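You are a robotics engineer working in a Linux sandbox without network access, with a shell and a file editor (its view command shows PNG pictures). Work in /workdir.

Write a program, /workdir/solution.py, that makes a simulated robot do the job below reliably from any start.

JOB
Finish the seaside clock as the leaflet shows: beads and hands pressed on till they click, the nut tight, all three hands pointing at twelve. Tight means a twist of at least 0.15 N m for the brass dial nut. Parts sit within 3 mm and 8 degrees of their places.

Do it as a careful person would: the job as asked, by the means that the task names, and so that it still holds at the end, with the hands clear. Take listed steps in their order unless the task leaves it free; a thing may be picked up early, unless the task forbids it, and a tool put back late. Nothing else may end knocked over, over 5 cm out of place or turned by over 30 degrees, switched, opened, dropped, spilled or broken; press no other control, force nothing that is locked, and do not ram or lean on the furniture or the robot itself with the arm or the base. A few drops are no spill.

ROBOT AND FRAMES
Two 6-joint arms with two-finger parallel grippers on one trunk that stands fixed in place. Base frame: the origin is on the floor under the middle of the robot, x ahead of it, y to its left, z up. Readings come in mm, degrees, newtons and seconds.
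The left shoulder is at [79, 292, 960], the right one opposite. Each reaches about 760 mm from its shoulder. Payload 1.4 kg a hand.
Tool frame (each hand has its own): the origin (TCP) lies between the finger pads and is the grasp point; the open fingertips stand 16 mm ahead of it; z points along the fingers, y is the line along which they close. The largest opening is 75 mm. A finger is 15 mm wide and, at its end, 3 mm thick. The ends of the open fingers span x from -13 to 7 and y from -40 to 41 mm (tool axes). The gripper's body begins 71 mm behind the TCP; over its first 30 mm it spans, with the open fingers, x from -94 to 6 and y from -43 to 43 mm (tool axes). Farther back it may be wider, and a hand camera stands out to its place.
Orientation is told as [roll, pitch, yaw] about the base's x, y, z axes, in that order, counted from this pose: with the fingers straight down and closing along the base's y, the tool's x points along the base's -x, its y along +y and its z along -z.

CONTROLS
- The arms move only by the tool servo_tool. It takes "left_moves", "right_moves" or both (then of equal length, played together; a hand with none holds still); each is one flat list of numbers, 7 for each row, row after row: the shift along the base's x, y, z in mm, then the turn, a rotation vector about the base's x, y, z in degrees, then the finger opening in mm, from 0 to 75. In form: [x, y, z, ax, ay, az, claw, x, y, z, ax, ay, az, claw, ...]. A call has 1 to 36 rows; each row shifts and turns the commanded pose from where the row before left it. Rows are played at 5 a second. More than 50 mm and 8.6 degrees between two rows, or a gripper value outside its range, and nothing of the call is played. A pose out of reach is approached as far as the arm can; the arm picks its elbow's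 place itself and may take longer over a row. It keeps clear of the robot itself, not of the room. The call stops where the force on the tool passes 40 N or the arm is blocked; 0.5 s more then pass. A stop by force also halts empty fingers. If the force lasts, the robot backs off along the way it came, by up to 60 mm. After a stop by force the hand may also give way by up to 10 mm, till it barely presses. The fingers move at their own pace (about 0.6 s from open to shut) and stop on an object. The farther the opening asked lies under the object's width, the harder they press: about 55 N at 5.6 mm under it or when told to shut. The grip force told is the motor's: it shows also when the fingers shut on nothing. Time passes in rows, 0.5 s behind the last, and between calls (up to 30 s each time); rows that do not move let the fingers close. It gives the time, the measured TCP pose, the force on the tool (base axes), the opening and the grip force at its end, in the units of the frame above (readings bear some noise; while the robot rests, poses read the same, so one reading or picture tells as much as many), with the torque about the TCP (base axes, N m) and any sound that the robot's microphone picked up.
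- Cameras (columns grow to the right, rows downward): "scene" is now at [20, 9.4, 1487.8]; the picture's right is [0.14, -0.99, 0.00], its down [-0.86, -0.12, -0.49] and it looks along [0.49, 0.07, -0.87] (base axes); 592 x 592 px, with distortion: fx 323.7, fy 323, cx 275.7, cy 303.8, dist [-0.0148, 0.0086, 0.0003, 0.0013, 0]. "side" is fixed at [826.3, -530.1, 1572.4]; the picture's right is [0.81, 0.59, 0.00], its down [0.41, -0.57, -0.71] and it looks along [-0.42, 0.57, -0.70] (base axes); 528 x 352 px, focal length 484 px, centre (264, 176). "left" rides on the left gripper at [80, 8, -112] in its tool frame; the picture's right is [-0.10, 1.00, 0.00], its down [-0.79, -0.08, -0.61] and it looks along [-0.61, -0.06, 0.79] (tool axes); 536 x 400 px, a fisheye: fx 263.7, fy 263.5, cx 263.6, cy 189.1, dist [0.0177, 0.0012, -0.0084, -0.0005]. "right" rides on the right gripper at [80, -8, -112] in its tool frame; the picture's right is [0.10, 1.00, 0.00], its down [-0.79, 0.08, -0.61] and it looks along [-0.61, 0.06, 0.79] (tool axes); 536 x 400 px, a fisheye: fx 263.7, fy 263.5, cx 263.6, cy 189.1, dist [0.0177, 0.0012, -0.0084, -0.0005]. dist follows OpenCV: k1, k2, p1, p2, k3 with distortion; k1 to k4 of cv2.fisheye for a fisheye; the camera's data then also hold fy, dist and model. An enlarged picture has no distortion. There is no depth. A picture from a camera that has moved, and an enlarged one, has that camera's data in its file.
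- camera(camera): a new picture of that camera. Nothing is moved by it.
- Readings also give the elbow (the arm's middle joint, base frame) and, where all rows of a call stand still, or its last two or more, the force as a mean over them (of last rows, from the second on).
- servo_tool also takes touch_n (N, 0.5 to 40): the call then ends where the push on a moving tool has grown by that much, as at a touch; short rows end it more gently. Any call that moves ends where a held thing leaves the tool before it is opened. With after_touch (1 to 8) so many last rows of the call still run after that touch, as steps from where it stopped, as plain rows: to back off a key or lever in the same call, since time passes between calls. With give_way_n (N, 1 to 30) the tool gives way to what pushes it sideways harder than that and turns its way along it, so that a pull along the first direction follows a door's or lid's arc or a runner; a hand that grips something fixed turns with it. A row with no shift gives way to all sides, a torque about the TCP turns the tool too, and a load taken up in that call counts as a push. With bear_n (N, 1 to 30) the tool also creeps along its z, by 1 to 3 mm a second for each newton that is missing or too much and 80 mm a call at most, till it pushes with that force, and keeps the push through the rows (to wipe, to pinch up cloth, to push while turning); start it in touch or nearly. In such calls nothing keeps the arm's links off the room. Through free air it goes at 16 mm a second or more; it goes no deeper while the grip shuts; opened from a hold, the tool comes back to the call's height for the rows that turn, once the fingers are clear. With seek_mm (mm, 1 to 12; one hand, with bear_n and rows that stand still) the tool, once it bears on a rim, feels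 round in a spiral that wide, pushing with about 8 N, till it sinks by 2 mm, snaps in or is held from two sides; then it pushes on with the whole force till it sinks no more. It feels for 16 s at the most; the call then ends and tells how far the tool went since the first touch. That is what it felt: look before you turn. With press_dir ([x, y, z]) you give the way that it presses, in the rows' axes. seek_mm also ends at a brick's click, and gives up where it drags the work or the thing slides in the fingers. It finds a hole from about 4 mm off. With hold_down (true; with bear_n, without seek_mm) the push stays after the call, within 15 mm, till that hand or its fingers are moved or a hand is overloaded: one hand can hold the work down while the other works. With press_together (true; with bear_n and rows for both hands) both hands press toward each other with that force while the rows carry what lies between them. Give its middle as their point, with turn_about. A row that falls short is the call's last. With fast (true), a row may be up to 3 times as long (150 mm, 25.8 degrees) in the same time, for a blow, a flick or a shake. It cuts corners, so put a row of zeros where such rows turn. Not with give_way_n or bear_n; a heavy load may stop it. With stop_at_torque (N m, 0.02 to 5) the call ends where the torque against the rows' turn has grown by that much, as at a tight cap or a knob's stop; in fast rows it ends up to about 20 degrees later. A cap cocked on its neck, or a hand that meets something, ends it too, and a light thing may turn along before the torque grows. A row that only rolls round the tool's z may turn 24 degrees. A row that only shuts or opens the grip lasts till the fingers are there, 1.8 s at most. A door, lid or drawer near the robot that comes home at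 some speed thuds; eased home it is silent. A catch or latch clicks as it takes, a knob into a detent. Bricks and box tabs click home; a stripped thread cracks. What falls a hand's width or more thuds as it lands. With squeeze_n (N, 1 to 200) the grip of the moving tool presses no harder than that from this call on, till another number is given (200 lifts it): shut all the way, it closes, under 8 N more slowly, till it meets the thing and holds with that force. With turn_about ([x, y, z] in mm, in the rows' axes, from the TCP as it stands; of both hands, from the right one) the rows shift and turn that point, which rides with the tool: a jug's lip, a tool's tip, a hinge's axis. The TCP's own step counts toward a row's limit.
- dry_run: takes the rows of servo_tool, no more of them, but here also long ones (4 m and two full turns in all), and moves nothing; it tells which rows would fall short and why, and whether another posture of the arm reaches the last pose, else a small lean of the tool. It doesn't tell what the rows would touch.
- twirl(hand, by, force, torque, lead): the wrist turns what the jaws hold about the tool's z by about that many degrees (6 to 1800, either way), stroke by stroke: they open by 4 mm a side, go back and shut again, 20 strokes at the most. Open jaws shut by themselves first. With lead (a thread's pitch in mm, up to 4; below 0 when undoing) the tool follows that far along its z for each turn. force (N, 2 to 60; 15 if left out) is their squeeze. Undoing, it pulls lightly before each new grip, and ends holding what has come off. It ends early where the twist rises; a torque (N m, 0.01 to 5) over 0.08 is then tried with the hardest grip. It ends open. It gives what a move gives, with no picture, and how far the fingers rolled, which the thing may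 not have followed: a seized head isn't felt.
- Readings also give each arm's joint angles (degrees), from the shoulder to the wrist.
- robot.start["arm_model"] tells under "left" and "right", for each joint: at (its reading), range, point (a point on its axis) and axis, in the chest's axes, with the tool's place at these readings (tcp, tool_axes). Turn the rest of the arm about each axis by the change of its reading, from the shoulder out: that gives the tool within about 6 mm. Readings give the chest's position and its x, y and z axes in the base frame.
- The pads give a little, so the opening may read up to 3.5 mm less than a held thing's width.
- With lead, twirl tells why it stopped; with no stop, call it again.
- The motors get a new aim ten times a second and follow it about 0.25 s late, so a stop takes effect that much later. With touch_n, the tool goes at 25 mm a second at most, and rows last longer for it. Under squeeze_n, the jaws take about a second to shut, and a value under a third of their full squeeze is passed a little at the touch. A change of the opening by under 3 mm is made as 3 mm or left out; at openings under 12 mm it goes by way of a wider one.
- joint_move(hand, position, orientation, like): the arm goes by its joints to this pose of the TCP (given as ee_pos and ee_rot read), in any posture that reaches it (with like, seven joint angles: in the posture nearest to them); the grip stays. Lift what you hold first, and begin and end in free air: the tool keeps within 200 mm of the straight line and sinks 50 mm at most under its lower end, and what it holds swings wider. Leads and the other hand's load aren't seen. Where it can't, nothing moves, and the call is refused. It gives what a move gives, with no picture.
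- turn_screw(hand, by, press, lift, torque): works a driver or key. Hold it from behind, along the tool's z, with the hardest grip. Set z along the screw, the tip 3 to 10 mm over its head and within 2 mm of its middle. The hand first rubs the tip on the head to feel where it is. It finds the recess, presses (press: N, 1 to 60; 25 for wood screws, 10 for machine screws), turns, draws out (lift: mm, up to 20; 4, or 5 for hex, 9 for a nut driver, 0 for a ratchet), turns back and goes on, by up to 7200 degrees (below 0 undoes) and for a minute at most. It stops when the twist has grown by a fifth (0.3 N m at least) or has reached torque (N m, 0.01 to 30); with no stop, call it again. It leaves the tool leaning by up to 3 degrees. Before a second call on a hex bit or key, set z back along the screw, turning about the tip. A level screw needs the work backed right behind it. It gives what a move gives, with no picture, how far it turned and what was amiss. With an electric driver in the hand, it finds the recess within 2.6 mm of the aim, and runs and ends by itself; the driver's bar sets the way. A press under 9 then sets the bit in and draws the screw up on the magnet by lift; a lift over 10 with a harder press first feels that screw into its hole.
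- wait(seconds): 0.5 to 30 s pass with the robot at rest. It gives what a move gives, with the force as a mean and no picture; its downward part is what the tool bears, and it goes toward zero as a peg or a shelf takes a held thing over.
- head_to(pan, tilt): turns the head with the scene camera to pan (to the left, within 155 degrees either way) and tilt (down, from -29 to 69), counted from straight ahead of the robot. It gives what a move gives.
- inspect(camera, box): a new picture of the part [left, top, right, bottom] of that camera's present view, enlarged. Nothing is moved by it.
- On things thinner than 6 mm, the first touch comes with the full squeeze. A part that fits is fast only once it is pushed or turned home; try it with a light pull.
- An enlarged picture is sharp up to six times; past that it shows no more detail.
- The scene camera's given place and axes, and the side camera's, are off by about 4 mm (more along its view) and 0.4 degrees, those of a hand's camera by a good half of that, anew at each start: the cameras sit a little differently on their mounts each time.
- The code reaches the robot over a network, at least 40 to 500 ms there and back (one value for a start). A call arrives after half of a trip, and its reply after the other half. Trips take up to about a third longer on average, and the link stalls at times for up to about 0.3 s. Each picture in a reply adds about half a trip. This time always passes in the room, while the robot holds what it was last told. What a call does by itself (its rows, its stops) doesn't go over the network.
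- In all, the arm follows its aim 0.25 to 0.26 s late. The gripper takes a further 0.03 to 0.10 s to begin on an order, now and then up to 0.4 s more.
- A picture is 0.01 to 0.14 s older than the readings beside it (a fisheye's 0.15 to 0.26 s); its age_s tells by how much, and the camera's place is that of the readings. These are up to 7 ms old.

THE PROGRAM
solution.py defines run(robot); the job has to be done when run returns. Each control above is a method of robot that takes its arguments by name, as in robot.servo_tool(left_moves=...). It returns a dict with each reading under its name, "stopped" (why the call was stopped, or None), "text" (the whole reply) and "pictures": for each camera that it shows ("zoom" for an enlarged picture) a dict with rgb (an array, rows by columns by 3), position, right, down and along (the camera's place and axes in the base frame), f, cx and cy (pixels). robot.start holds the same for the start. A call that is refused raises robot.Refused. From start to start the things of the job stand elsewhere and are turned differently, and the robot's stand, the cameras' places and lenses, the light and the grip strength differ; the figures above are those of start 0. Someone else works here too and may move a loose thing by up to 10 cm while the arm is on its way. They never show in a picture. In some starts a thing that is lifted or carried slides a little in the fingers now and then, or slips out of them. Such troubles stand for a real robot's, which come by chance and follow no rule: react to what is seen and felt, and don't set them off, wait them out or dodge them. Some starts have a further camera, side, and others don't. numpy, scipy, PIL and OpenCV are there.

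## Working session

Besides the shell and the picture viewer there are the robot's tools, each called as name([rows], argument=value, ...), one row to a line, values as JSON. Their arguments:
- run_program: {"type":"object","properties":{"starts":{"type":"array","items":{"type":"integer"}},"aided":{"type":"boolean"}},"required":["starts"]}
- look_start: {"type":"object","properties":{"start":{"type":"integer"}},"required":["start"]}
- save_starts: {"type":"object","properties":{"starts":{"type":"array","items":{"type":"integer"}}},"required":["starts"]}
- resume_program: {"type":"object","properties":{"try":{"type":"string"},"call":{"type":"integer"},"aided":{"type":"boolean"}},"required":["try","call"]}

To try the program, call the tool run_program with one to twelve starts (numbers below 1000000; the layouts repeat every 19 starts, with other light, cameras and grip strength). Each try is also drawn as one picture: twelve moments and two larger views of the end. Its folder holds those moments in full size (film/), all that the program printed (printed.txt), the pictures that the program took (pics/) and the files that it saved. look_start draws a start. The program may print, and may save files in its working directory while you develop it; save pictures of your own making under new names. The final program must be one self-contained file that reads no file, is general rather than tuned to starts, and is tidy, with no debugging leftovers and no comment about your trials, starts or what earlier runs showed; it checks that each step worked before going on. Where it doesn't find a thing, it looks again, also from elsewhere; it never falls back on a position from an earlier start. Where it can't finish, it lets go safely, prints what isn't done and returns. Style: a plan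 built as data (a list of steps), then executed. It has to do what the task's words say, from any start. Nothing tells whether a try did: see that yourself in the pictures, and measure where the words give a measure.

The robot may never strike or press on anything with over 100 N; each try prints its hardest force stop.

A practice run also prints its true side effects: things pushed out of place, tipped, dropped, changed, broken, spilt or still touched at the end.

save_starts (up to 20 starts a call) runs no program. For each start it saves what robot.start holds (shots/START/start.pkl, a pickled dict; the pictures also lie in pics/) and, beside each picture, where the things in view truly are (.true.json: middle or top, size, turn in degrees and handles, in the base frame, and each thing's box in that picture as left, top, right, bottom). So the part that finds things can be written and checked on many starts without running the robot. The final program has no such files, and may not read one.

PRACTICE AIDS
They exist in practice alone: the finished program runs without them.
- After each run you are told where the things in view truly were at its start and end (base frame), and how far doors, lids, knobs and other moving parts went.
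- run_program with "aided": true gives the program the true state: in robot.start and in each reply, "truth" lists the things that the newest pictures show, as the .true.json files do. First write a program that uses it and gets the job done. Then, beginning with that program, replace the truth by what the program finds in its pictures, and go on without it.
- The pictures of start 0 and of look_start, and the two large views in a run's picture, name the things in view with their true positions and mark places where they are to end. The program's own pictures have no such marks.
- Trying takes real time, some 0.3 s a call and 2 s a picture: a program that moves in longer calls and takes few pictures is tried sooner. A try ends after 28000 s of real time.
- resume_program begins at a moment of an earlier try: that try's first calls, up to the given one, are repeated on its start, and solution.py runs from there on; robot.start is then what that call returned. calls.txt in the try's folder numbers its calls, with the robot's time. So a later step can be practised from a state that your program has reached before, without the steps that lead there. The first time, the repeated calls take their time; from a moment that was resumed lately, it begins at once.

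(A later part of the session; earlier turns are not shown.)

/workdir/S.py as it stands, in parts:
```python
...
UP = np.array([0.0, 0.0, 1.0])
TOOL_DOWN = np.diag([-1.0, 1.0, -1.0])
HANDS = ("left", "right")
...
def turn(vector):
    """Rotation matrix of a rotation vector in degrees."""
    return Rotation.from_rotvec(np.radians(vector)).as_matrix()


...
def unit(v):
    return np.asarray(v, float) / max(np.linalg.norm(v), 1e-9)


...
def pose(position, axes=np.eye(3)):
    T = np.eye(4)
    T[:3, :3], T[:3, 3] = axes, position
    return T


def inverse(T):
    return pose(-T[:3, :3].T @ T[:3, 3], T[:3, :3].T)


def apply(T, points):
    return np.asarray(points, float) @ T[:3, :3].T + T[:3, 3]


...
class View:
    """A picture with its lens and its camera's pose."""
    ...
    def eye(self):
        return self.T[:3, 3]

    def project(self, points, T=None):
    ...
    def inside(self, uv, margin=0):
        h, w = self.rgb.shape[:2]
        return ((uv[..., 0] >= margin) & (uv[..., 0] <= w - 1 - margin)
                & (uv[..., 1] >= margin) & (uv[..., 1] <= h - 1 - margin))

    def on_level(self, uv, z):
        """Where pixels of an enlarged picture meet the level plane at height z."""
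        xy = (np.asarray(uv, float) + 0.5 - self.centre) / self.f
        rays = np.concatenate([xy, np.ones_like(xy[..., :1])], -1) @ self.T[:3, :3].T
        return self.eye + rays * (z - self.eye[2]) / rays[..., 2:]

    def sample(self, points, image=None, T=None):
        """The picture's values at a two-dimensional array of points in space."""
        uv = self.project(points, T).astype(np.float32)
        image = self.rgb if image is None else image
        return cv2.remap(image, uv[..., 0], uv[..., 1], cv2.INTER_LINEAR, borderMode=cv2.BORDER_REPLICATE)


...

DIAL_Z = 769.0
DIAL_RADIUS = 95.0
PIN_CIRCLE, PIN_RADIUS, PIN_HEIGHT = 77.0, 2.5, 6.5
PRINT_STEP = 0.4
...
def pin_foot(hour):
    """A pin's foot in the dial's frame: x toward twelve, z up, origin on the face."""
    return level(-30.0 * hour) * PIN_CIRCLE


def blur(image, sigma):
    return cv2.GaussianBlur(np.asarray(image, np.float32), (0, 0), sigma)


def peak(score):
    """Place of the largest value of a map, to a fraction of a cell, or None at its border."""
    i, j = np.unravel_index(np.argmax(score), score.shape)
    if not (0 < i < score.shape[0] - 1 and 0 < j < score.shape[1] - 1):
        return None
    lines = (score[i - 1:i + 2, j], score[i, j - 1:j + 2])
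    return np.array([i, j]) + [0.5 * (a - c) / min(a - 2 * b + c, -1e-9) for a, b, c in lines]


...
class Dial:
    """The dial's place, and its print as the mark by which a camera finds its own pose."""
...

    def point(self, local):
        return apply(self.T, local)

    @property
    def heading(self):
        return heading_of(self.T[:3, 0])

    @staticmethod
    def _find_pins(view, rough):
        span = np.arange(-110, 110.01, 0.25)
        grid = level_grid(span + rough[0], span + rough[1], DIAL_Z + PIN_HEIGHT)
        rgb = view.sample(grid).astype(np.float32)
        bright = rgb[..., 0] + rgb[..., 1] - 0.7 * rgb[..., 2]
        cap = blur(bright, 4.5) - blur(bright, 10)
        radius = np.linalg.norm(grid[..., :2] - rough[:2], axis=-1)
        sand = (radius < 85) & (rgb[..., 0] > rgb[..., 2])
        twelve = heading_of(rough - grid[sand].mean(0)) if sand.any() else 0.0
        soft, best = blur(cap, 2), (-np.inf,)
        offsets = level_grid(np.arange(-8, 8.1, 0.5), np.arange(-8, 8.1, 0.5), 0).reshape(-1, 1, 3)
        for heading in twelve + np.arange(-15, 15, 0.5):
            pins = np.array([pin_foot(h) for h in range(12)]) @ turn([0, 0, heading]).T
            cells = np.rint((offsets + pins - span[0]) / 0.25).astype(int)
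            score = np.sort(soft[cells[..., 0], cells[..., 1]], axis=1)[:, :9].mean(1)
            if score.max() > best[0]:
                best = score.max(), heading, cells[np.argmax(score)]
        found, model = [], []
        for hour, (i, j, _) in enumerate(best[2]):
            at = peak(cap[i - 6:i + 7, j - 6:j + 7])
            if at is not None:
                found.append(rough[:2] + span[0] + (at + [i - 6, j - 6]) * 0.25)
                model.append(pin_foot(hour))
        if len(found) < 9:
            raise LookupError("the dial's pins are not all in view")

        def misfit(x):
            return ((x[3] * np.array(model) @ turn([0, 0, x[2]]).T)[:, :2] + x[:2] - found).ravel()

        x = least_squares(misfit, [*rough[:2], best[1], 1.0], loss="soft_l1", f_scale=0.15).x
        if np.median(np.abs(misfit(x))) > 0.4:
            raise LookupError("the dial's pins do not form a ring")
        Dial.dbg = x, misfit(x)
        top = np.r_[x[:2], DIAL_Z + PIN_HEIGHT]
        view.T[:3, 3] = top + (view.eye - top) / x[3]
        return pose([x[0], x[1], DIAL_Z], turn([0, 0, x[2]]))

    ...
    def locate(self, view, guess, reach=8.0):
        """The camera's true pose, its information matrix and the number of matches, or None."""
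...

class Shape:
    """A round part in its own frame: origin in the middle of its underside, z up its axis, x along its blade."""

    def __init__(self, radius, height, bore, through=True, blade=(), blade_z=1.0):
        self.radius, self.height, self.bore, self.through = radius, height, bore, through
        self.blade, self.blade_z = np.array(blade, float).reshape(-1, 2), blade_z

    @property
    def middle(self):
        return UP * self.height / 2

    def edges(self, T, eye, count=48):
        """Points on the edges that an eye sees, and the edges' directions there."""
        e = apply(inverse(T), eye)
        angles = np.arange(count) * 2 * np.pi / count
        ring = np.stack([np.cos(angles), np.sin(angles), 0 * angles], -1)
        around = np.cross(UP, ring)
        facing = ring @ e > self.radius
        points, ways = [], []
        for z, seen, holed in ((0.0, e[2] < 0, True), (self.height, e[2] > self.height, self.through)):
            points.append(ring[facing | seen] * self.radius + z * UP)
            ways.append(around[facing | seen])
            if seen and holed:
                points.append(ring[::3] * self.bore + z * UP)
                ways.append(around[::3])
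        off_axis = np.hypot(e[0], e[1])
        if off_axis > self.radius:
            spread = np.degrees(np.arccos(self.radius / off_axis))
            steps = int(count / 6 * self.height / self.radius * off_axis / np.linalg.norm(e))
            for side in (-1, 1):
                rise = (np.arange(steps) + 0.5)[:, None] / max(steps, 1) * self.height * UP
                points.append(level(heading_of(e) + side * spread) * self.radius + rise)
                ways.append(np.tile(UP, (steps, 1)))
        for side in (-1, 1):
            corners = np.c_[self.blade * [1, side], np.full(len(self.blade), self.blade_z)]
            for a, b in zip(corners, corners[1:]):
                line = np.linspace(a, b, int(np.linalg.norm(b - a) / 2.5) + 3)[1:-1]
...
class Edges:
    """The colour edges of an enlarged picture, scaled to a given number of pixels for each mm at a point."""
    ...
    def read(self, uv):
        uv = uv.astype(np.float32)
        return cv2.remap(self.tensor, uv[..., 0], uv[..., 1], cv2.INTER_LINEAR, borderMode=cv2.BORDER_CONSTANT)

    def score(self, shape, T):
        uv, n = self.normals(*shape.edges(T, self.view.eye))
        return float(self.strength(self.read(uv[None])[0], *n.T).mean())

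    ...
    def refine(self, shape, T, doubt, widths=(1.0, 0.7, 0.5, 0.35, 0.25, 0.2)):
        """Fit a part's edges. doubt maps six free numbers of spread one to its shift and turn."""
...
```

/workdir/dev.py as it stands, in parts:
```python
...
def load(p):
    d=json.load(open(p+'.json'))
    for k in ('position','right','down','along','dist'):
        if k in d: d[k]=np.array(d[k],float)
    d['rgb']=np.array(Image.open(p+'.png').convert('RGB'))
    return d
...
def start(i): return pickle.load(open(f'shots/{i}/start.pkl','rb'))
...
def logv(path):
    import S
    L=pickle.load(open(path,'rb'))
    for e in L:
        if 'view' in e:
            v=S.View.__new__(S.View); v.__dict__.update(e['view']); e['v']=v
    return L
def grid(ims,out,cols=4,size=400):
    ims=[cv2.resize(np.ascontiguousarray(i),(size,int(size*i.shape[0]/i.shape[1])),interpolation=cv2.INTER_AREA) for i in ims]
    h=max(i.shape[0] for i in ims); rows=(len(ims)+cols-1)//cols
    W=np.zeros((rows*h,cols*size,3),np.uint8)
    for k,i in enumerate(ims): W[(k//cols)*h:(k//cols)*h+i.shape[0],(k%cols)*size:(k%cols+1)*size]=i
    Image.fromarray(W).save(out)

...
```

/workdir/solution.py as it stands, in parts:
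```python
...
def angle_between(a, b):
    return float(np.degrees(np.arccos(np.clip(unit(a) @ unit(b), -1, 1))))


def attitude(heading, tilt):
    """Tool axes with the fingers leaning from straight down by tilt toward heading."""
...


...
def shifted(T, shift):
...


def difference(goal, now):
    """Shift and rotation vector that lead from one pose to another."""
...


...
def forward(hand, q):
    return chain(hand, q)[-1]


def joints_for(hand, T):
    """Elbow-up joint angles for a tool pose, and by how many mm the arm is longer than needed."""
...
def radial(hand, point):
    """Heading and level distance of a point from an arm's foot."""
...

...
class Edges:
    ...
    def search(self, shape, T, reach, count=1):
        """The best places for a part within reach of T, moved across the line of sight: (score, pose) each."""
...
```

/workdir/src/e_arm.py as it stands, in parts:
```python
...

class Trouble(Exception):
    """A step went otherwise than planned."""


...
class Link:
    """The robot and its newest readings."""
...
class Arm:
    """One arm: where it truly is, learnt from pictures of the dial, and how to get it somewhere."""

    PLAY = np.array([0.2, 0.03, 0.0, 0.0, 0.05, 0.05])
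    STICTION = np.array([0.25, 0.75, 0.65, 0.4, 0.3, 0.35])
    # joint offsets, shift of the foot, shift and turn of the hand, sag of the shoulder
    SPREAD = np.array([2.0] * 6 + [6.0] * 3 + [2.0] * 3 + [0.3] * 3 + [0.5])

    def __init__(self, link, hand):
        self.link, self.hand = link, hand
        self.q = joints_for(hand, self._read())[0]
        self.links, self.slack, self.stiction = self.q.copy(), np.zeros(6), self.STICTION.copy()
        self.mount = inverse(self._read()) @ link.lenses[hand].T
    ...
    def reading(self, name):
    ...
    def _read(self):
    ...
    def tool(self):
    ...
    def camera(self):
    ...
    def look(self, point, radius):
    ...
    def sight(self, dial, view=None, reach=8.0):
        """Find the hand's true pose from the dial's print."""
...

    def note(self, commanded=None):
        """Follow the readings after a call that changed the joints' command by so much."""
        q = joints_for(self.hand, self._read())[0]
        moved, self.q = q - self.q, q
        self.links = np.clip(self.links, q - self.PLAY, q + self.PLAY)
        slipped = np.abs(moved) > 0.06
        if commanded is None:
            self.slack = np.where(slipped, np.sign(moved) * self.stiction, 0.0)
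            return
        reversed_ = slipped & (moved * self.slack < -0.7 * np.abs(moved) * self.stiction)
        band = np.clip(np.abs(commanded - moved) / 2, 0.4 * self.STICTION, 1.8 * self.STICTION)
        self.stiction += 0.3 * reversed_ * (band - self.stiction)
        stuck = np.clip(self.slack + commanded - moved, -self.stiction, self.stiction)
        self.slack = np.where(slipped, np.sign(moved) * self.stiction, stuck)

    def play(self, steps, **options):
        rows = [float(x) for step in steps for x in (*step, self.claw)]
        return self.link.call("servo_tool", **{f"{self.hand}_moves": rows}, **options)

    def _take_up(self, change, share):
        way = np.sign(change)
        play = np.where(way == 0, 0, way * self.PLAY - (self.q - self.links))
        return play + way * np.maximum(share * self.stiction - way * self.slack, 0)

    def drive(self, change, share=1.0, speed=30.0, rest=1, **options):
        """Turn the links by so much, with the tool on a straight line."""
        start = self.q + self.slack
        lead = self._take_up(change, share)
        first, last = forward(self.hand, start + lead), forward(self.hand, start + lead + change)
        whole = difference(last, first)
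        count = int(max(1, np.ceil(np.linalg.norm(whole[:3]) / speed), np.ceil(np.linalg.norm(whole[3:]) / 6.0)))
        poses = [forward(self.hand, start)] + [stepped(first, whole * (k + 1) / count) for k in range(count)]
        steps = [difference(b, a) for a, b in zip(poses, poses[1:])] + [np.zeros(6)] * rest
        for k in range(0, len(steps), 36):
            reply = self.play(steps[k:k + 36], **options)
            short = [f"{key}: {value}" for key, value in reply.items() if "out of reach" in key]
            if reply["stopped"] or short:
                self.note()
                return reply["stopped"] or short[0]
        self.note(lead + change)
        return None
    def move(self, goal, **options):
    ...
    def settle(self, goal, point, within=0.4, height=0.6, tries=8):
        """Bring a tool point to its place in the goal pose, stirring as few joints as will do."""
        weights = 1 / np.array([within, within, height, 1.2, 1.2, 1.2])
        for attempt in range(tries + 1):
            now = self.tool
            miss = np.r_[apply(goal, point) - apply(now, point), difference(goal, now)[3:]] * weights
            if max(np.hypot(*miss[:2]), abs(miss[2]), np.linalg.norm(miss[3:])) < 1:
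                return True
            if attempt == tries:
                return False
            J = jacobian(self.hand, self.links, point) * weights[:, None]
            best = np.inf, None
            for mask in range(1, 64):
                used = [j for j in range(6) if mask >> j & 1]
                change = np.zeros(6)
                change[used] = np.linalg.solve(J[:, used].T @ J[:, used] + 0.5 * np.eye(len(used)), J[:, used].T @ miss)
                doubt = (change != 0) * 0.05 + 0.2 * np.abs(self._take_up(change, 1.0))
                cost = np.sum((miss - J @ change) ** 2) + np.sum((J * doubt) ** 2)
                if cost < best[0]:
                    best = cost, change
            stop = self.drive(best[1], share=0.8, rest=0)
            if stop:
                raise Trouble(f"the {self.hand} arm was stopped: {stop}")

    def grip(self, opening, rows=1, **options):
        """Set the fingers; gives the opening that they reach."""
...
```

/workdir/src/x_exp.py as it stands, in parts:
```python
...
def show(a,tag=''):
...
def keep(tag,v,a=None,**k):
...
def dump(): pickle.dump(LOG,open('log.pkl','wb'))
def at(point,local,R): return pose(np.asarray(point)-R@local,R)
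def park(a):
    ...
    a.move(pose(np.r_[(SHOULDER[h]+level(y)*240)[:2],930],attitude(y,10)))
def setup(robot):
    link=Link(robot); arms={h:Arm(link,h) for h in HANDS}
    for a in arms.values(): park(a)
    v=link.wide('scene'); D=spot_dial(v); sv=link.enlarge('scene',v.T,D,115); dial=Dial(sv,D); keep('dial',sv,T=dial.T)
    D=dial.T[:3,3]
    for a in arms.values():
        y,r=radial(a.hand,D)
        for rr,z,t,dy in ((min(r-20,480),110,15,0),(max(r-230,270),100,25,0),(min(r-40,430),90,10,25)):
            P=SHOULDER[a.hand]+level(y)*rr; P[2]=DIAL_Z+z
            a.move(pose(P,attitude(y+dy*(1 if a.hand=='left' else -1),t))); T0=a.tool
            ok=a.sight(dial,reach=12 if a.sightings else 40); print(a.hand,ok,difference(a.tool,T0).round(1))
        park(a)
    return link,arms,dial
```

View /workdir/pics/g.png

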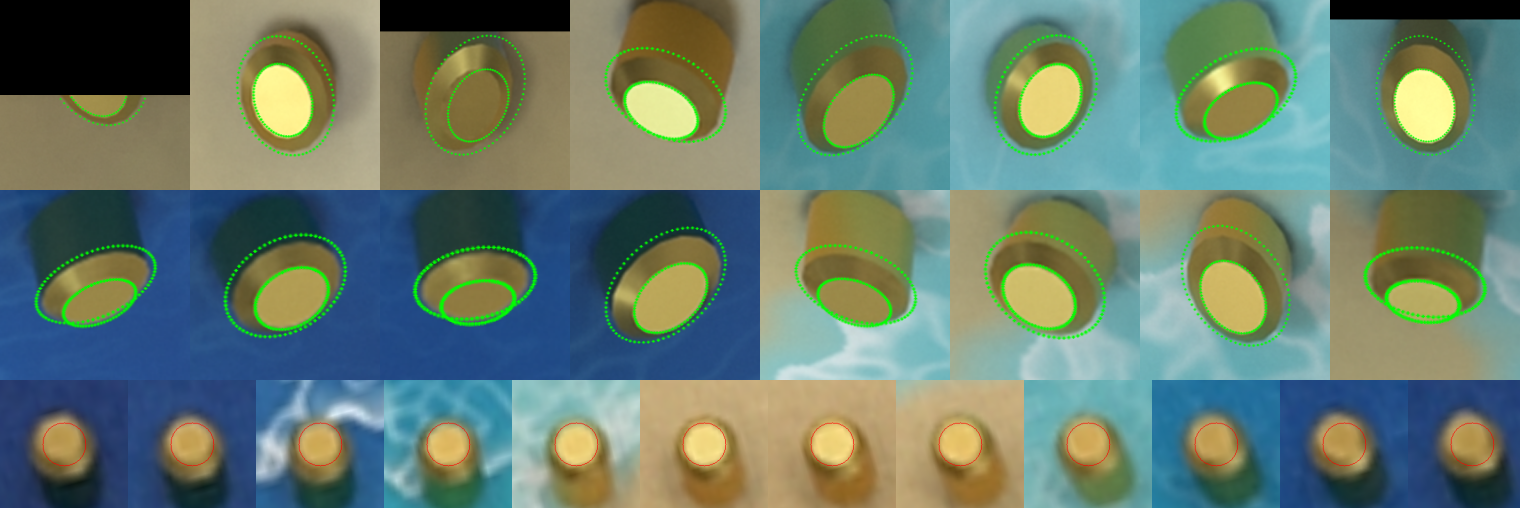

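```bash
cd /workdir && git init -q 2>/dev/null; mv src/d_parts.py src/c_edges.py; mv src/c_dial.py src/d_dial.py; python - <<'EOF'
import re
s=open('src/c_edges.py').read()
a=s.index('class Shape:'); b=s.index('        off_axis =')
s=s[:a]+'''class Shape:
    """A round part in its own frame: origin in the middle of its underside, z up its axis, x along its blade."""

    def __init__(self, radius, height, bore=0.0, through=True, seam=0.0, chamfer=0.0, blade=()):
        self.radius, self.height, self.bore, self.through = radius, height, bore, through
        self.seam, self.chamfer = seam, chamfer
        self.blade, self.blade_z = np.array(blade, float).reshape(-1, 2), 1.0

    @property
    def middle(self):
        return UP * self.height / 2

    def edges(self, T, eye, count=48):
        """Points on the edges that an eye sees, and the edges' directions there."""
        e = apply(inverse(T), eye)
        angles = np.arange(count) * 2 * np.pi / count
        ring = np.stack([np.cos(angles), np.sin(angles), 0 * angles], -1)
        around = np.cross(UP, ring)
        facing, sparse = ring @ e > self.radius, np.arange(count) % 3 == 0
        above, below = e[2] > self.height, e[2] < 0
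        circles = [(self.radius, 0.0, facing | below),
                   (self.radius, self.height - self.chamfer, facing | above),
                   (self.radius - self.chamfer, self.height, np.full(count, above and self.chamfer > 0)),
                   (self.radius, self.seam, facing & sparse & (self.seam > 0)),
                   (self.bore, 0.0, sparse & (below and self.bore > 0)),
                   (self.bore, self.height, sparse & (above and self.bore > 0 and self.through))]
        points = [ring[seen] * radius + z * UP for radius, z, seen in circles]
        ways = [around[seen] for _, _, seen in circles]
'''+s[b:]
open('src/c_edges.py','w').write(s)
s=open('src/d_dial.py').read()
s=s.replace('DIAL_Z = 769.0','DIAL_Z = 773.4').replace('PIN_CIRCLE, PIN_RADIUS, PIN_HEIGHT = 77.0, 2.5, 6.5','PIN_CIRCLE, PIN_HEIGHT = 77.0, 5.0\nPIN = Shape(2.5, PIN_HEIGHT, chamfer=0.9)')
a=s.index('def blur('); b=s.index('def peak(')
bl=s[a:b]; s=s[:a]+s[b:]
open('src/b_view.py','a').write('\n\n'+bl.rstrip()+'\n')
a=s.index('        found, model = [], []'); b=s.index('        if len(found) < 9')
s=s[:a]+'''        found, model, edges = [], [], Edges(view, rough, 10)
        for hour, (i, j, _) in enumerate(best[2]):
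            T = pose([rough[0] + span[i], rough[1] + span[j], DIAL_Z])
            T = edges.refine(PIN, T, np.eye(6)[:, :2], (0.3,) * 5)
            if edges.score(PIN, T) > 0.3:
                found.append(T[:2, 3])
                model.append(pin_foot(hour))
'''+s[b:]
s=s.replace('        top = np.r_[x[:2], DIAL_Z + PIN_HEIGHT]\n        view.T[:3, 3] = top + (view.eye - top) / x[3]\n        return pose([x[0], x[1], DIAL_Z], turn([0, 0, x[2]]))','        centre = np.r_[x[:2], DIAL_Z]\n        view.T[:3, 3] = centre + (view.eye - centre) / x[3]\n        return pose(centre, turn([0, 0, x[2]]))')
open('src/d_dial.py','w').write(s)
EOF
cat src/[a-e]_*.py > S.py; cat > t1.py <<'EOF'
from dev import *; from S import *; import time, itertools
np.set_printoptions(suppress=True,precision=2,linewidth=200)
for st in (0,4,15):
    L=logv(f'runs/004_start{st}/log.pkl') if os.path.exists(f'runs/004_start{st}/log.pkl') else None
    print(os.listdir(f'runs/004_start{st}'), sorted(os.listdir(f'runs/004_start{st}/pics'))[:16])
    if L: print(L[0].keys(),len(L))
EOF
python t1.py
```

```text
['film', 'calls.txt', 'solution.py', 'printed.txt', 'pics', 'log.pkl', 'film.png'] ['000_left.json', '000_left.png', '000_right.json', '000_right.png', '000_scene.json', '000_scene.png', '000_side.json', '000_side.png', '003_scene.json', '003_scene.png', '004_zoom.json', '004_zoom.png', '006_zoom.json', '006_zoom.png', '008_zoom.json', '008_zoom.png']Traceback (most recent call last):
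  File "/workdir/t1.py", line 6, in <module>
    if L: print(L[0].keys(),len(L))
                ~^^^
KeyError: 0
```

```bash
cd /workdir && python -c "
import pickle
L=pickle.load(open('runs/004_start0/log.pkl','rb'))
print(type(L),[(k,type(v),len(v)) for k,v in L.items()])
for k,v in L.items():
    if isinstance(v,list): print(k,type(v[0]), v[0].keys() if isinstance(v[0],dict) else [type(x) for x in v[0]])
"; sed -n '/^def run/,$p' runs/004_start0/solution.py | head -40
```

```text
<class 'dict'> [('log', <class 'list'>, 80), ('D', <class 'numpy.ndarray'>, 3), ('mount', <class 'dict'>, 2)]
log <class 'dict'> dict_keys(['cam', 'pic', 'r', 'cmd'])
def run(robot):
    x=X(robot)
    for h in HANDS: x.park(h)
    D=x.dial(); x.zoom('scene',D,115)
    rng=np.random.default_rng(1)
    for h in HANDS:
        n=0
        while n<22:
            a,r=radial(h,D)
            P=D+level(a)*rng.uniform(-220,50)+level(a+90)*rng.uniform(-80,80)+UP*rng.uniform(75,130)
            a,r=radial(h,P)
            T=pose(P,attitude(a+rng.uniform(-1,1)*(50 if n%3==2 else 10),rng.uniform(-15,40)))
            q,sl=joints_for(h,T)
            C=T@x.mount[h]; uv=x.lens[h].project(D,C)
            if sl<10 or (q>JOINT_HIGH-6).any() or (q<JOINT_LOW+6).any() or C[0,3]<200 or not(130<uv[0]<400 and 50<uv[1]<190): continue
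            x.go(h,T,75); x.zoom(h,D,115); n+=1
            if n%5==0:
                for d in ([6,0,0],[-6,0,0],[0,6,0],[0,-6,0]):
                    x.go(h,shifted(x.cmd[h],np.array(d)*1.5)); x.zoom(h,D,115)
        x.park(h)
    P=np.array([400,0,900.])
    x.go('left',pose(P,attitude(0,20)),grip=10)
    x.go('right',pose(P+[0,-50,10],attitude(80,40)),grip=75)
    x.zoom('right',P+[0,0,20],70);x.zoom('right',P+[0,0,-5],30)
    x.go('right',pose(P+[-110,-90,20],attitude(80,40)),grip=75)
    x.zoom('right',P+[-110,0,70],70)
    pickle.dump(dict(log=x.log,D=D,mount=x.mount),open('log.pkl','wb'))
```

```bash
cd /workdir && cat > t1.py <<'EOF'
from dev import *; from S import *; import time, itertools
np.set_printoptions(suppress=True,precision=2,linewidth=200)
for st in (0,4,15):
    L=pickle.load(open(f'runs/004_start{st}/log.pkl','rb'))
    es=L['log']; sc=[e for e in es if e['cam']=='scene'][-1]
    v=View(sc['pic']); d=Dial(v,np.r_[L['D'][:2],DIAL_Z]); print(Dial.dbg[0],np.abs(Dial.dbg[1]).max(),len(Dial.dbg[1])//2)
    A=np.zeros((12,3,3));b=np.zeros((12,3))
    for e in [e for e in es if e['cam']!='scene'][:72:3]:
        v=View(e['pic']); r=d.locate(v,v.T,25)
        if r is None: print('none'); continue
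        v.T=r[0]; E=Edges(v,d.T[:3,3],10)
        for h in range(12):
            P=d.point(pin_foot(h))
            if not v.inside(v.project(P),15): continue
            T=E.refine(PIN,pose(P),np.eye(6)[:,:2],(.4,.3,.3,.3,.3))
            if E.score(PIN,T)>.4:
                Q=T[:3,3]+3.5*UP; u=unit(Q-v.eye); M=np.eye(3)-np.outer(u,u); A[h]+=M; b[h]+=M@Q
    print(np.array([apply(inverse(d.T),np.linalg.solve(A[h],b[h]))-pin_foot(h)-3.5*UP for h in range(12)]).T)
EOF
python t1.py
```

```text
[412.32 151.41   8.25   0.99] 0.27766281567909346 12
none
[[ 0.01  0.02 -0.03  0.09  0.19  0.15  0.1   0.04 -0.04 -0.09 -0.07 -0.03]
 [ 0.08  0.04 -0.02 -0.09 -0.07 -0.06  0.05  0.06 -0.    0.01  0.07  0.09]
 [-0.11 -0.02 -0.09  0.01  0.06  0.1   0.03  0.08  0.11  0.08 -0.05 -0.06]]
[482.31  44.7  -12.32   1.01] 0.3040593233460811 12
[[ 0.11  0.03 -0.16 -0.16 -0.15 -0.08 -0.04  0.05  0.11  0.15  0.23  0.13]
 [ 0.16  0.15  0.09  0.03 -0.05 -0.25 -0.3  -0.24 -0.08  0.1   0.23  0.19]
 [-0.02 -0.03 -0.23 -0.08  0.08  0.15  0.07  0.01 -0.03  0.14  0.08  0.1 ]]
[375.63 -26.81  -4.46   0.99] 0.1905340677692493 12
none
[[-0.14 -0.1  -0.11  0.04  0.1   0.17  0.13  0.13  0.09 -0.02 -0.07 -0.12]
 [ 0.04  0.07 -0.02 -0.06 -0.14 -0.17 -0.01  0.07  0.07  0.05  0.06  0.06]
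 [-0.15 -0.07 -0.18 -0.17  0.15  0.08  0.05  0.04  0.09  0.12  0.01 -0.08]]
```

```bash
cd /workdir && python - <<'EOF'
s=open('src/d_dial.py').read()
a=s.index('        def misfit(x):\n            return ((x[3]'); b=s.index('    @staticmethod\n    def _detail')
s=s[:a]+'''        centre = np.mean(found, 0) - np.mean(model, 0) @ turn([0, 0, best[1]]).T
        pixels, first = view.project(found), view.T.copy()

        def misfit(x):
            lean = turn([x[4], x[5], 0])
            view.T = pose(centre + x[3] * lean @ (first[:3, 3] - centre), lean @ first[:3, :3])
            ring = centre + [x[0], x[1], 0] + np.array(model) @ turn([0, 0, x[2]]).T
            return np.r_[(ring - view.on_level(pixels, DIAL_Z))[:, :2].ravel() / 0.1, x[4:] / 0.4]

        x = least_squares(misfit, [0, 0, best[1], 1, 0, 0], loss="soft_l1").x
        if np.median(np.abs(misfit(x))) > 3:
            raise LookupError("the dial's pins do not form a ring")
        return pose(centre + [x[0], x[1], 0], turn([0, 0, x[2]]))

'''+s[b:]
s=s.replace('found.append(T[:2, 3])','found.append(T[:3, 3])')
open('src/d_dial.py','w').write(s)
EOF
cat src/[a-e]_*.py > S.py; sed -i 's/; print(Dial.dbg.*//' t1.py; python t1.py; cat > t2.py <<'EOF'
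from dev import *; from S import *
ims=[]
for run in ('007_start0','007_start4'):
    L=logv(f'runs/{run}/log.pkl')
    for e in L:
        if e['tag']=='tip' and (e['hand']=='left')==(run[-1]=='0'):
            v=e['v']; im=v.rgb.copy(); 
            for P in ([6.5,e['s']*e['w']/2,16],[6.5,e['s']*(e['w']/2+3),16],[-4,e['s']*e['w']/2,16],[7,e['s']*e['w']/2,6]):
                cv2.circle(im,tuple(np.rint(v.project(apply(e['tool'],P))).astype(int).tolist()),4,(255,0,0),-1)
            ims.append(im)
grid(ims,'pics/g.png',6,260)
EOF
python t2.py
```

```text
none
[[ 0.07  0.06 -0.06  0.01  0.08  0.07  0.05  0.01 -0.03 -0.06  0.02  0.04]
 [ 0.1   0.08  0.04  0.02  0.03 -0.02 -0.02 -0.06 -0.1  -0.03  0.06  0.1 ]
 [-0.05  0.   -0.14 -0.04  0.03  0.1   0.04  0.05  0.05  0.08 -0.03 -0.01]]
[[ 0.1   0.09 -0.02  0.04 -0.01 -0.03 -0.07 -0.05 -0.04 -0.01  0.1   0.06]
 [ 0.07  0.06  0.   -0.01  0.02 -0.04 -0.03 -0.05 -0.03  0.04  0.14  0.1 ]
 [-0.01  0.03 -0.14 -0.06  0.04  0.12  0.09  0.08  0.02  0.1   0.03  0.06]]
none
[[-0.03  0.   -0.04  0.02  0.05  0.11  0.07  0.05  0.01 -0.04 -0.04 -0.04]
 [ 0.04  0.08  0.01 -0.   -0.02 -0.05  0.02 -0.03 -0.08 -0.06 -0.01  0.02]
 [-0.09 -0.02 -0.16 -0.15  0.08  0.05  0.07  0.04  0.05  0.07 -0.   -0.04]]
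```

View /workdir/pics/g.png

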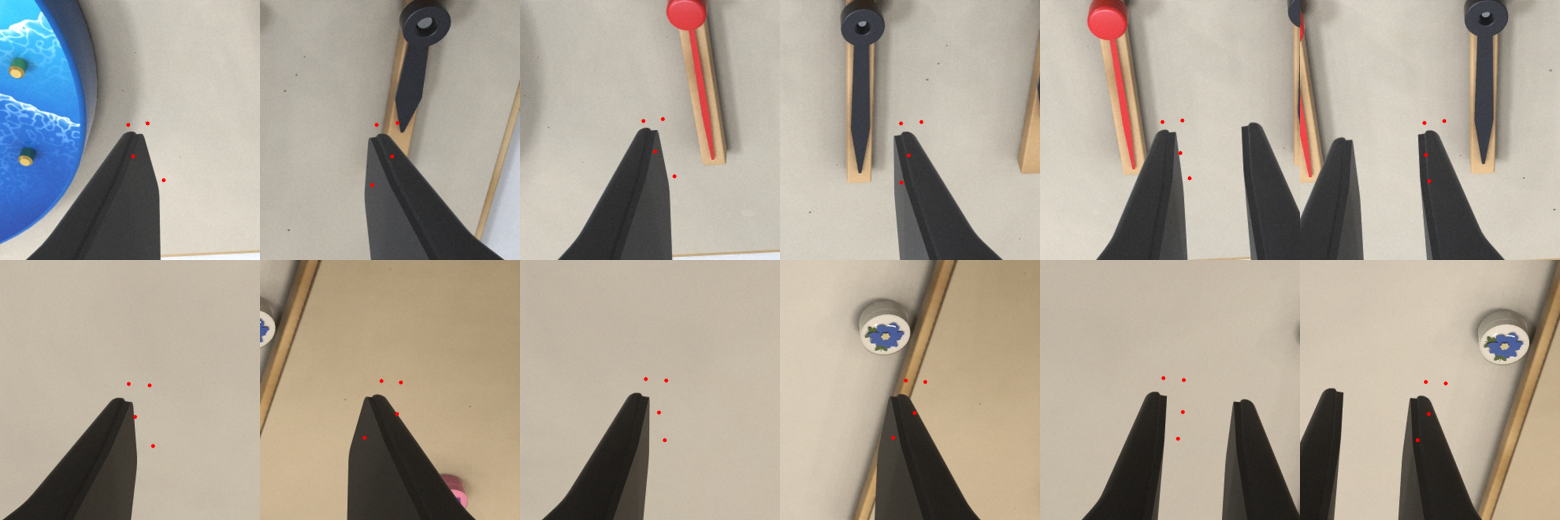

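```bash
cd /workdir && cat > t2.py <<'EOF'
from dev import *; from S import *
ims=[]
for st in (0,4,15):
    L=pickle.load(open(f'runs/004_start{st}/log.pkl','rb'))
    e=L['log'][-2]; r=e['r']; v=View(e['pic'])
    R=Rotation.from_euler('xyz',r['left_ee_rot'],degrees=True).as_matrix(); T=pose(r['left_ee_pos'],R@TOOL_DOWN)
    x,z=np.meshgrid(np.arange(35,-45,-.16),np.arange(-45,35,.16)); G=np.stack([x,0*x-5,z],-1)
    im=(255*(v.sample(apply(T,G))/255)**.5).astype(np.uint8)
    for k in range(0,500,int(10/.16)+0): pass
    for a in np.arange(-40,31,10):
        u=int((35-a)/.16); cv2.line(im,(u,0),(u,8),(255,0,0)); w=int((a+45)/.16); cv2.line(im,(0,w),(8,w),(255,0,0))
    ims.append(im)
grid(ims,'pics/g.png',3,500)
EOF
python t2.py
```

```text
(no output)
```

View /workdir/pics/g.png

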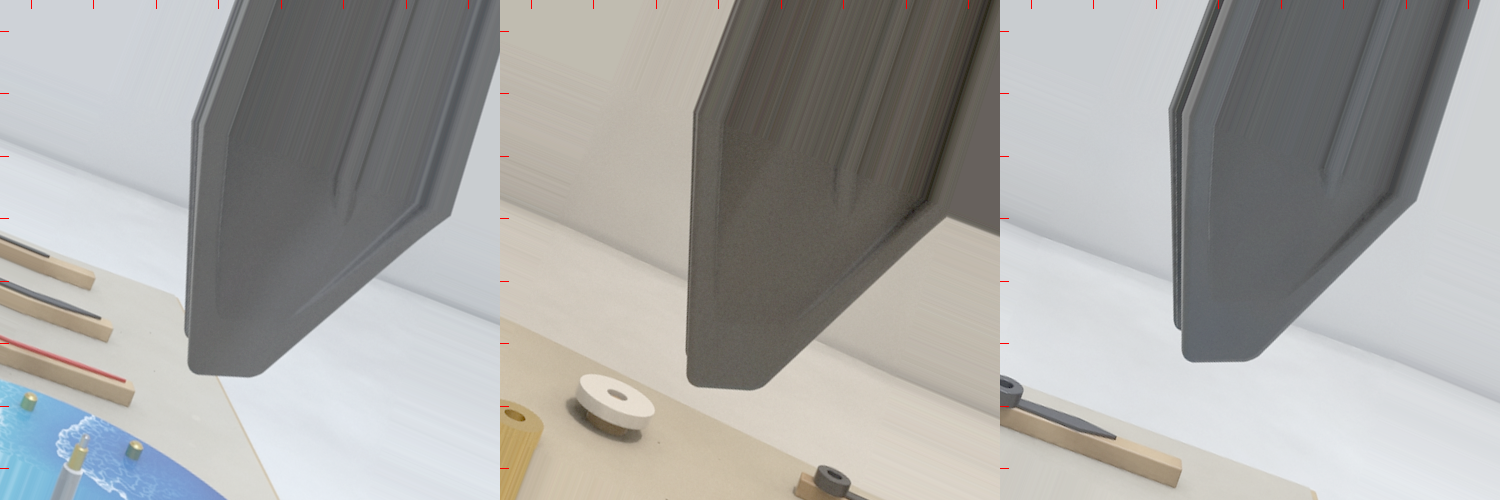

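```bash
cd /workdir && cat > t2.py <<'EOF'
from dev import *; from S import *
np.set_printoptions(suppress=True,precision=2,linewidth=200)
def tip_ray(view,T,side,w):
    # rectify on the fingers' front plane
    zs=np.arange(28,-4,-.1); ys=side*(w/2+np.arange(-8,14,.1))
    Z,Y=np.meshgrid(zs,ys,indexing='ij'); G=apply(T,np.stack([np.full(Z.shape,6.),Y,Z],-1))
    g=blur(view.sample(G).max(-1),1.5)
    dark=np.percentile(g[-40:],15); light=np.median(g[:80])
    lab,n=ndimage.label(ndimage.binary_opening(g<(dark+light)/2,iterations=3))
    m=lab==np.argmax(np.bincount(lab[-1],minlength=2)[1:])+1
    top=np.flatnonzero(m.any(1))[0]
    j=np.flatnonzero(m[top+12]).mean()
    return G[top,int(round(j))],view.sample(G)
ims=[]
for run in ('007_start0','007_start4'):
    L=logv(f'runs/{run}/log.pkl')
    for hand in HANDS:
        es=[e for e in L if e['tag']=='tip' and e['hand']==hand]; rays=[]
        for e in es:
            P,im=tip_ray(e['v'],e['tool'],e['s'],e['w']); Ti=inverse(e['tool']); rays.append((unit(apply(Ti,P)-apply(Ti,e['v'].eye)),e['s'],e['w'])); ims.append(im)
        eye=es[0]['mount'][:3,3]
        def f(x): return np.concatenate([np.cross(d,np.array([6,s*(w/2+x[3]),15.5])-eye-x[:3]) for d,s,w in rays])
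        r=least_squares(f,[0,0,0,1.5]); print(run,hand,r.x,np.abs(r.fun).max().round(2),eye,[e['w'] for e in es[::2]])
grid(ims[:12],'pics/g.png',12,128)
EOF
python t2.py
```

```text
007_start0 left [ 1.17  1.88 -3.11  2.41] 5.36 [  79.6     6.42 -112.19] [74.9, 40.0, 9.9]
007_start0 right [ 3.99  0.01 -1.61  1.5 ] 0.13 [  78.96   -8.35 -111.46] [74.9, 40.0, 9.9]
007_start4 left [ 3.42 -0.04 -3.8   1.56] 0.08 [  79.62    6.3  -112.45] [75.0, 40.0, 9.9]
007_start4 right [1.46 2.27 0.42 1.49] 0.09 [  78.68   -8.66 -111.66] [75.0, 40.0, 9.9]
```

View /workdir/pics/g.png

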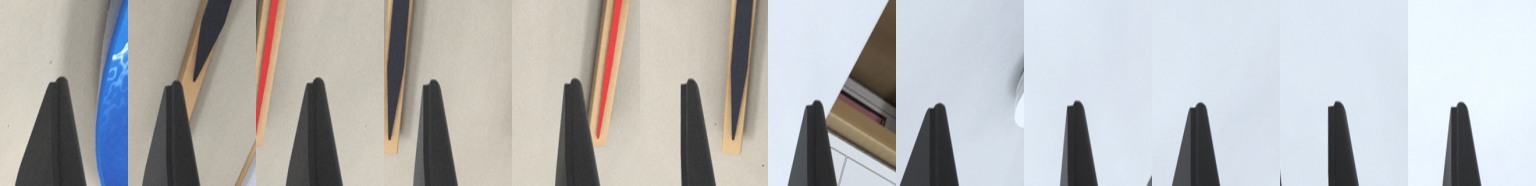

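```bash
cd /workdir && cat > t1.py <<'EOF'
exec(open('t2.py').read().split('ims=[]')[0])
out=[]
for i in range(19):
    r=start(i)
    for hand in HANDS:
        v=View(r['pictures'][hand]); R=Rotation.from_euler('xyz',r[hand+'_ee_rot'],degrees=True).as_matrix(); T=pose(r[hand+'_ee_pos'],R@TOOL_DOWN); Ti=inverse(T); eye=apply(Ti,v.eye)
        w=r[hand+'_grip_width']
        try: rays=[(unit(apply(Ti,tip_ray(v,T,s,w)[0])-eye),s) for s in (-1,1)]
        except Exception as e: print(e); continue
        f=lambda x: np.concatenate([np.cross(d,np.array([6,s*(w/2+1.5),15.5])-eye-x[:3]) for d,s in rays])
        q=least_squares(f,[0,0,0]); out.append([*q.x,np.abs(q.fun).max(),*eye])
out=np.array(out); g=out[out[:,3]<.5]; print(g[:,:4].T); print(len(g),np.median(g,0),g.mean(0),g.std(0))
d=unit([-74,0,127.5]); n=unit([127.5,0,74]); print('along',np.median(g[:,:3]@d),(g[:,:3]@d).std(),'across',np.median(g[:,:3]@n),(g[:,:3]@n).std())
EOF
python t1.py
```

```text
[[ 1.06  3.79 -2.92 -2.01 -2.58  2.83  2.14  3.34 -1.12  2.8  -2.16 -0.2   2.22 -0.85 -1.58  0.54  2.33 -0.6   1.34  0.55  0.1  -1.02  1.14 -8.29 -1.11 -3.18  3.76 -0.47 -1.65 -3.91 -1.34  0.66]
 [ 1.25  0.12  3.    0.18  1.69  1.44  0.98 -0.09  0.43  3.45  1.01  3.8   0.96 -1.47 -2.09 -0.06  1.97 -2.66 -0.1   1.12  0.34  2.42  2.45  6.61  2.17  0.91  2.84 -0.12  1.99  1.22  1.96  1.79]
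 [-0.67 -1.17  5.36  1.54  3.05  0.93 -1.05 -3.4   3.19 -1.82  0.37  4.14 -2.19 -0.85  1.41  3.09 -0.94 -1.33  2.39 -3.39 -2.18  3.85  2.43 13.19  3.52  4.24 -1.16 -2.95  4.24  4.15  3.32  0.06]
 [ 0.02  0.29  0.33  0.12  0.19  0.13  0.05  0.1   0.07  0.03  0.14  0.05  0.08  0.07  0.14  0.2   0.18  0.19  0.03  0.05  0.05  0.05  0.03  0.27  0.    0.14  0.03  0.05  0.05  0.16  0.24  0.  ]]
32 [  -0.34    1.17    1.17    0.07   79.22    6.08 -112.  ] [  -0.2     1.23    1.29    0.11   79.08   -0.65 -112.  ] [2.53 1.74 3.34 0.09 0.38 7.41 0.37]
along 1.4026861524011376 3.9478922066052977 across 0.6131290203311209 1.3890469762590114
```

```bash
cd /workdir && python - <<'EOF'
s=open('src/e_arm.py').read()
s=s.replace("STICTION = np.array([0.25, 0.75, 0.65, 0.4, 0.3, 0.35])","STICTION = np.array([0.18, 0.75, 0.3, 0.15, 0.25, 0.2])")
a=s.index('    def note('); b=s.index('    def play(')
s=s[:a]+'''    def note(self, commanded=None):
        """Follow the readings after a call that changed the joints' command by so much."""
        q = joints_for(self.hand, self._read())[0]
        moved, self.q = q - self.q, q
        self.links = np.clip(self.links, q - self.PLAY, q + self.PLAY)
        sliding = np.sign(moved) * self.stiction
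        if commanded is None:
            self.slack = np.where(np.abs(moved) > 0.06, sliding, 0.0)
        else:
            stuck = np.clip(self.slack + commanded - moved, -self.stiction, self.stiction)
            self.slack = np.where((np.abs(moved) > 0.1) & (moved * commanded > 0), sliding, stuck)

    def measure_stiction(self):
        """Rock all joints in free air and see how much of the command is lost."""
        lost = []
        for sign in (1, -1, 1, -1, 1):
            before, change = self.q, sign * np.array([2.0, -3.0, 2.0, 2.0, 2.0, 2.0])
            self.play([difference(forward(self.hand, before + change), forward(self.hand, before)), np.zeros(6)])
            self.note(change)
            lost.append((np.abs(change) - np.abs(self.q - before)) / 2)
        self.stiction = np.clip(np.mean(lost[1:], 0), 0.3 * self.STICTION, 2.0 * self.STICTION)
        self.slack = np.sign(change) * self.stiction

    def _tip_ray(self, view, side, opening):
        """The line of sight, in the tool's frame, that grazes a fingertip."""
        Z, Y = np.meshgrid(np.arange(28, -4, -0.1), side * (opening / 2 + np.arange(-9, 14, 0.1)), indexing="ij")
        grid = np.stack([np.full(Z.shape, TIP_CORNER[0]), Y, Z], -1)
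        shade = blur(view.sample(grid, T=self.mount).max(-1), 1.5)
        limit = (np.percentile(shade[-40:], 15) + np.median(shade[:80])) / 2
        labels, _ = ndimage.label(ndimage.binary_opening(shade < limit, iterations=3))
        finger = labels == np.argmax(np.bincount(labels[-1], minlength=2)[1:]) + 1
        rows = np.flatnonzero(finger.any(1))
        if len(rows) < 20:
            return None
        return unit(grid[rows[0], int(round(np.flatnonzero(finger[rows[12]]).mean()))] - self.mount[:3, 3])

    def measure_mount(self):
        """Find where the camera sits relative to the fingertips."""
        rays, tips = [], []
        for claw in (72, 20, 60, 35, 66, 46):
            opening = self.grip(claw, rows=3)
            view = self.look(apply(self.tool, [5, 0, 12]), opening / 2 + 16)
            for side in (-1, 1):
                ray = self._tip_ray(view, side, opening)
                if ray is not None:
                    rays.append(ray)
                    tips.append(TIP_CORNER * [1, side, 1] + [0, side * opening / 2, 0])
            if len(rays) >= 6:
                fit = least_squares(lambda eye: np.cross(rays, tips - eye).ravel(), self.mount[:3, 3],
                                    loss="cauchy", f_scale=0.2)
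                if np.sum(np.linalg.norm(fit.fun.reshape(-1, 3), axis=1) < 0.3) >= 5:
                    self.mount[:3, 3] = fit.x
                    return
        raise Trouble(f"the {self.hand} camera does not show the fingertips")

'''+s[b:]
s=s.replace("stop = self.drive(best[1], share=0.8, rest=0)","stop = self.drive(best[1], share=0.85)")
s=s.replace('''class Trouble(Exception)''','''TIP_CORNER = np.array([6.3, 1.5, 15.3])


class Trouble(Exception)''')
s=s.replace("            if max(np.hypot(*miss[:2]), abs(miss[2]), np.linalg.norm(miss[3:])) < 1:","            TRACE.append((miss/weights).round(2))\n            if max(np.hypot(*miss[:2]), abs(miss[2]), np.linalg.norm(miss[3:])) < 1:")
open('src/e_arm.py','w').write(s)
s=open('src/x_exp.py').read()
s=s.replace("LOG=[]","LOG=[];TRACE=[]")
s=s.replace("    for a in arms.values(): park(a)\n","    for a in arms.values():\n        park(a); m=a.mount[:3,3].copy(); a.measure_mount(); a.measure_stiction(); print(a.hand,'mount',(a.mount[:3,3]-m).round(2),'stiction',a.stiction.round(2))\n")
s=s.replace("def setup(robot):\n    link=Link(robot); arms={h:Arm(link,h) for h in HANDS}","def setup(robot,hands=HANDS):\n    link=Link(robot); arms={h:Arm(link,h) for h in HANDS}")
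s=s.replace("    for a in arms.values():\n        y,r=","    for a in [arms[h] for h in hands]:\n        y,r=")
s+='''
BEAD=Shape(9,9,3,False,seam=5.4)
FINGER=np.array([[7,0,14.5],[6.5,0,15.6],[5.5,0,16],[-4,0,16],[-5.5,0,15.3],[-35,0,-10]])
def grasp(P,R,gap):
    """tool pose with axis through P (bottom centre), fingers gap above"""
    up=R.T@UP; t=np.degrees(np.arcsin(-up[0])); ref=np.array([np.clip(1+t/7.5,-3.5,5),0,16])
    drop=ref@up-(FINGER@up).min()
    return at(P+UP*(gap+drop),ref,R),ref
def fit(a,sh,T,reach,doubt,rad=None,tag='fit'):
    v=a.look(apply(T,sh.middle),rad or sh.radius+reach+4)
    s,T1=Edges(v,T[:3,3],3).search(sh,T,reach)[0]; E=Edges(v,T[:3,3],8); T2=E.refine(sh,T1,doubt)
    keep(tag,v,a,T=T2,shape=sh.__dict__); print(' ',tag,round(s,2),round(E.score(sh,T2),2),difference(T2,T).round(1))
    return T2
def settle(a,g,p,**k):
    TRACE.clear(); ok=a.settle(g,p,**k); print('  settle',ok,[t[:3].tolist() for t in TRACE]); return ok
'''
open('src/x_exp.py','w').write(s)
EOF
cat src/[a-e]_*.py src/x_exp.py > solution.py && cat >> solution.py <<'EOF'
def run(robot):
  try:
    link,arms,dial=setup(robot,['right']); D=dial.T[:3,3]
    a=arms['right']
    cur=a._read()
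    for P,h,t in (([300,-300,770],0,0),([300,-100,770],0,0),([330,-300,770],0,30)):
        g=pose(P,attitude(h,t)); rows=list(difference(g,cur))+[40]+[-10,0,0,0,0,0,40]*15
        r=robot.dry_run(right_moves=[float(x) for x in rows]); print(P,h,t,r['text'][:500]); 
    print(r.keys())
    T=robot.camera(camera='scene')['truth']
    beads=sorted([t for t in T if 'bead' in t['name'] and t['tilt']==0],key=lambda t:np.linalg.norm(t['centre']-D))
    for t,hour,mode in zip(beads,(6,4,3,5),('rows','bear','seek','seek')):
        pin=dial.point(pin_foot(hour)); yp,rp=radial('right',pin); tilt={6:20,4:20,3:30,5:10}[hour]
        P=np.array([*t['centre'][:2],t['foot_top_z'][0]],float); y,r=radial('right',P); R=attitude(y,tilt)
        print('---',t['name'],hour,mode,rp,r,tilt)
        g,ref=grasp(P,R,2.5); a.claw=30
        a.move(shifted(g,[0,0,70])); a.move(shifted(g,[0,0,22]))
        B=fit(a,BEAD,pose(P),12,np.diag([5,5,5,.3,.3,.01]))
        g,ref=grasp(B[:3,3],R,2.5); a.move(g); settle(a,g,ref,within=.8,height=.8,tries=4)
        B=fit(a,BEAD,B,3,np.diag([3,3,3,.3,.3,.01]))
        print('  grip',a.grip(0,rows=2),a.reading('grasp_force'))
        held=inverse(a.tool)@B
        a.move(shifted(a.tool,[0,0,55])); show(a,'lifted')
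        B=fit(a,BEAD,a.tool@held,4,np.diag([3,3,3,4,4,.01]),tag='held'); held=inverse(a.tool)@B; print('  held',held[:3,3].round(1),held[:3,2].round(2))
        def over(dz):
            R0=attitude(yp,tilt); ax=R0@held[:3,2]; R1=turn(unit(np.cross(ax,UP))*angle_between(ax,UP))@R0
            return at(pin+UP*dz,held[:3,3],R1)
        a.move(over(35)); a.move(over(12)); T0=a.tool; print('  sight',a.sight(dial),difference(a.tool,T0).round(1))
        B=fit(a,BEAD,a.tool@held,4,np.diag([3,3,3,4,4,.01]),tag='held'); held=inverse(a.tool)@B
        settle(a,over(6.5),held[:3,3]); T0=a.tool; print('  sight',a.sight(dial),difference(a.tool,T0).round(1))
        settle(a,over(6.5),held[:3,3]); show(a,'hover')
        def where(tag): show(a,tag); print('     at',(apply(a.tool,held[:3,3])-pin).round(2),a.link.readings['right_mean force'] if 'right_mean force' in a.link.readings else '')
        if mode=='rows':
            for k in range(12):
                a.play([np.r_[0,0,-2.5,0,0,0],np.zeros(6),np.zeros(6)]); a.note(); where('row')
        else:
            for F in ((4,10,20,28) if mode=='bear' else (20,)):
                a.play([np.zeros(6)]*8,bear_n=F,press_dir=[0,0,-1],**({'seek_mm':3} if mode=='seek' else {})); a.note(); where('bear%d'%F)
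        T0=a.tool; print('  sight',a.sight(dial),difference(a.tool,T0).round(1))
        B=fit(a,BEAD,a.tool@held,4,np.diag([3,3,3,4,4,.01]),tag='pressed'); print('  on pin',(B[:3,3]-pin).round(2),B[:3,2].round(2))
        a.grip(26,rows=2); where('open')
        a.move(shifted(a.tool,[0,0,30])); a.sight(dial)
        B=fit(a,BEAD,pose(pin),6,np.diag([3,3,3,4,4,.01]),tag='after')
        a.move(shifted(a.tool,[0,0,30]))
    park(a)
  finally: dump()
EOF
```

```text
(no output)
```

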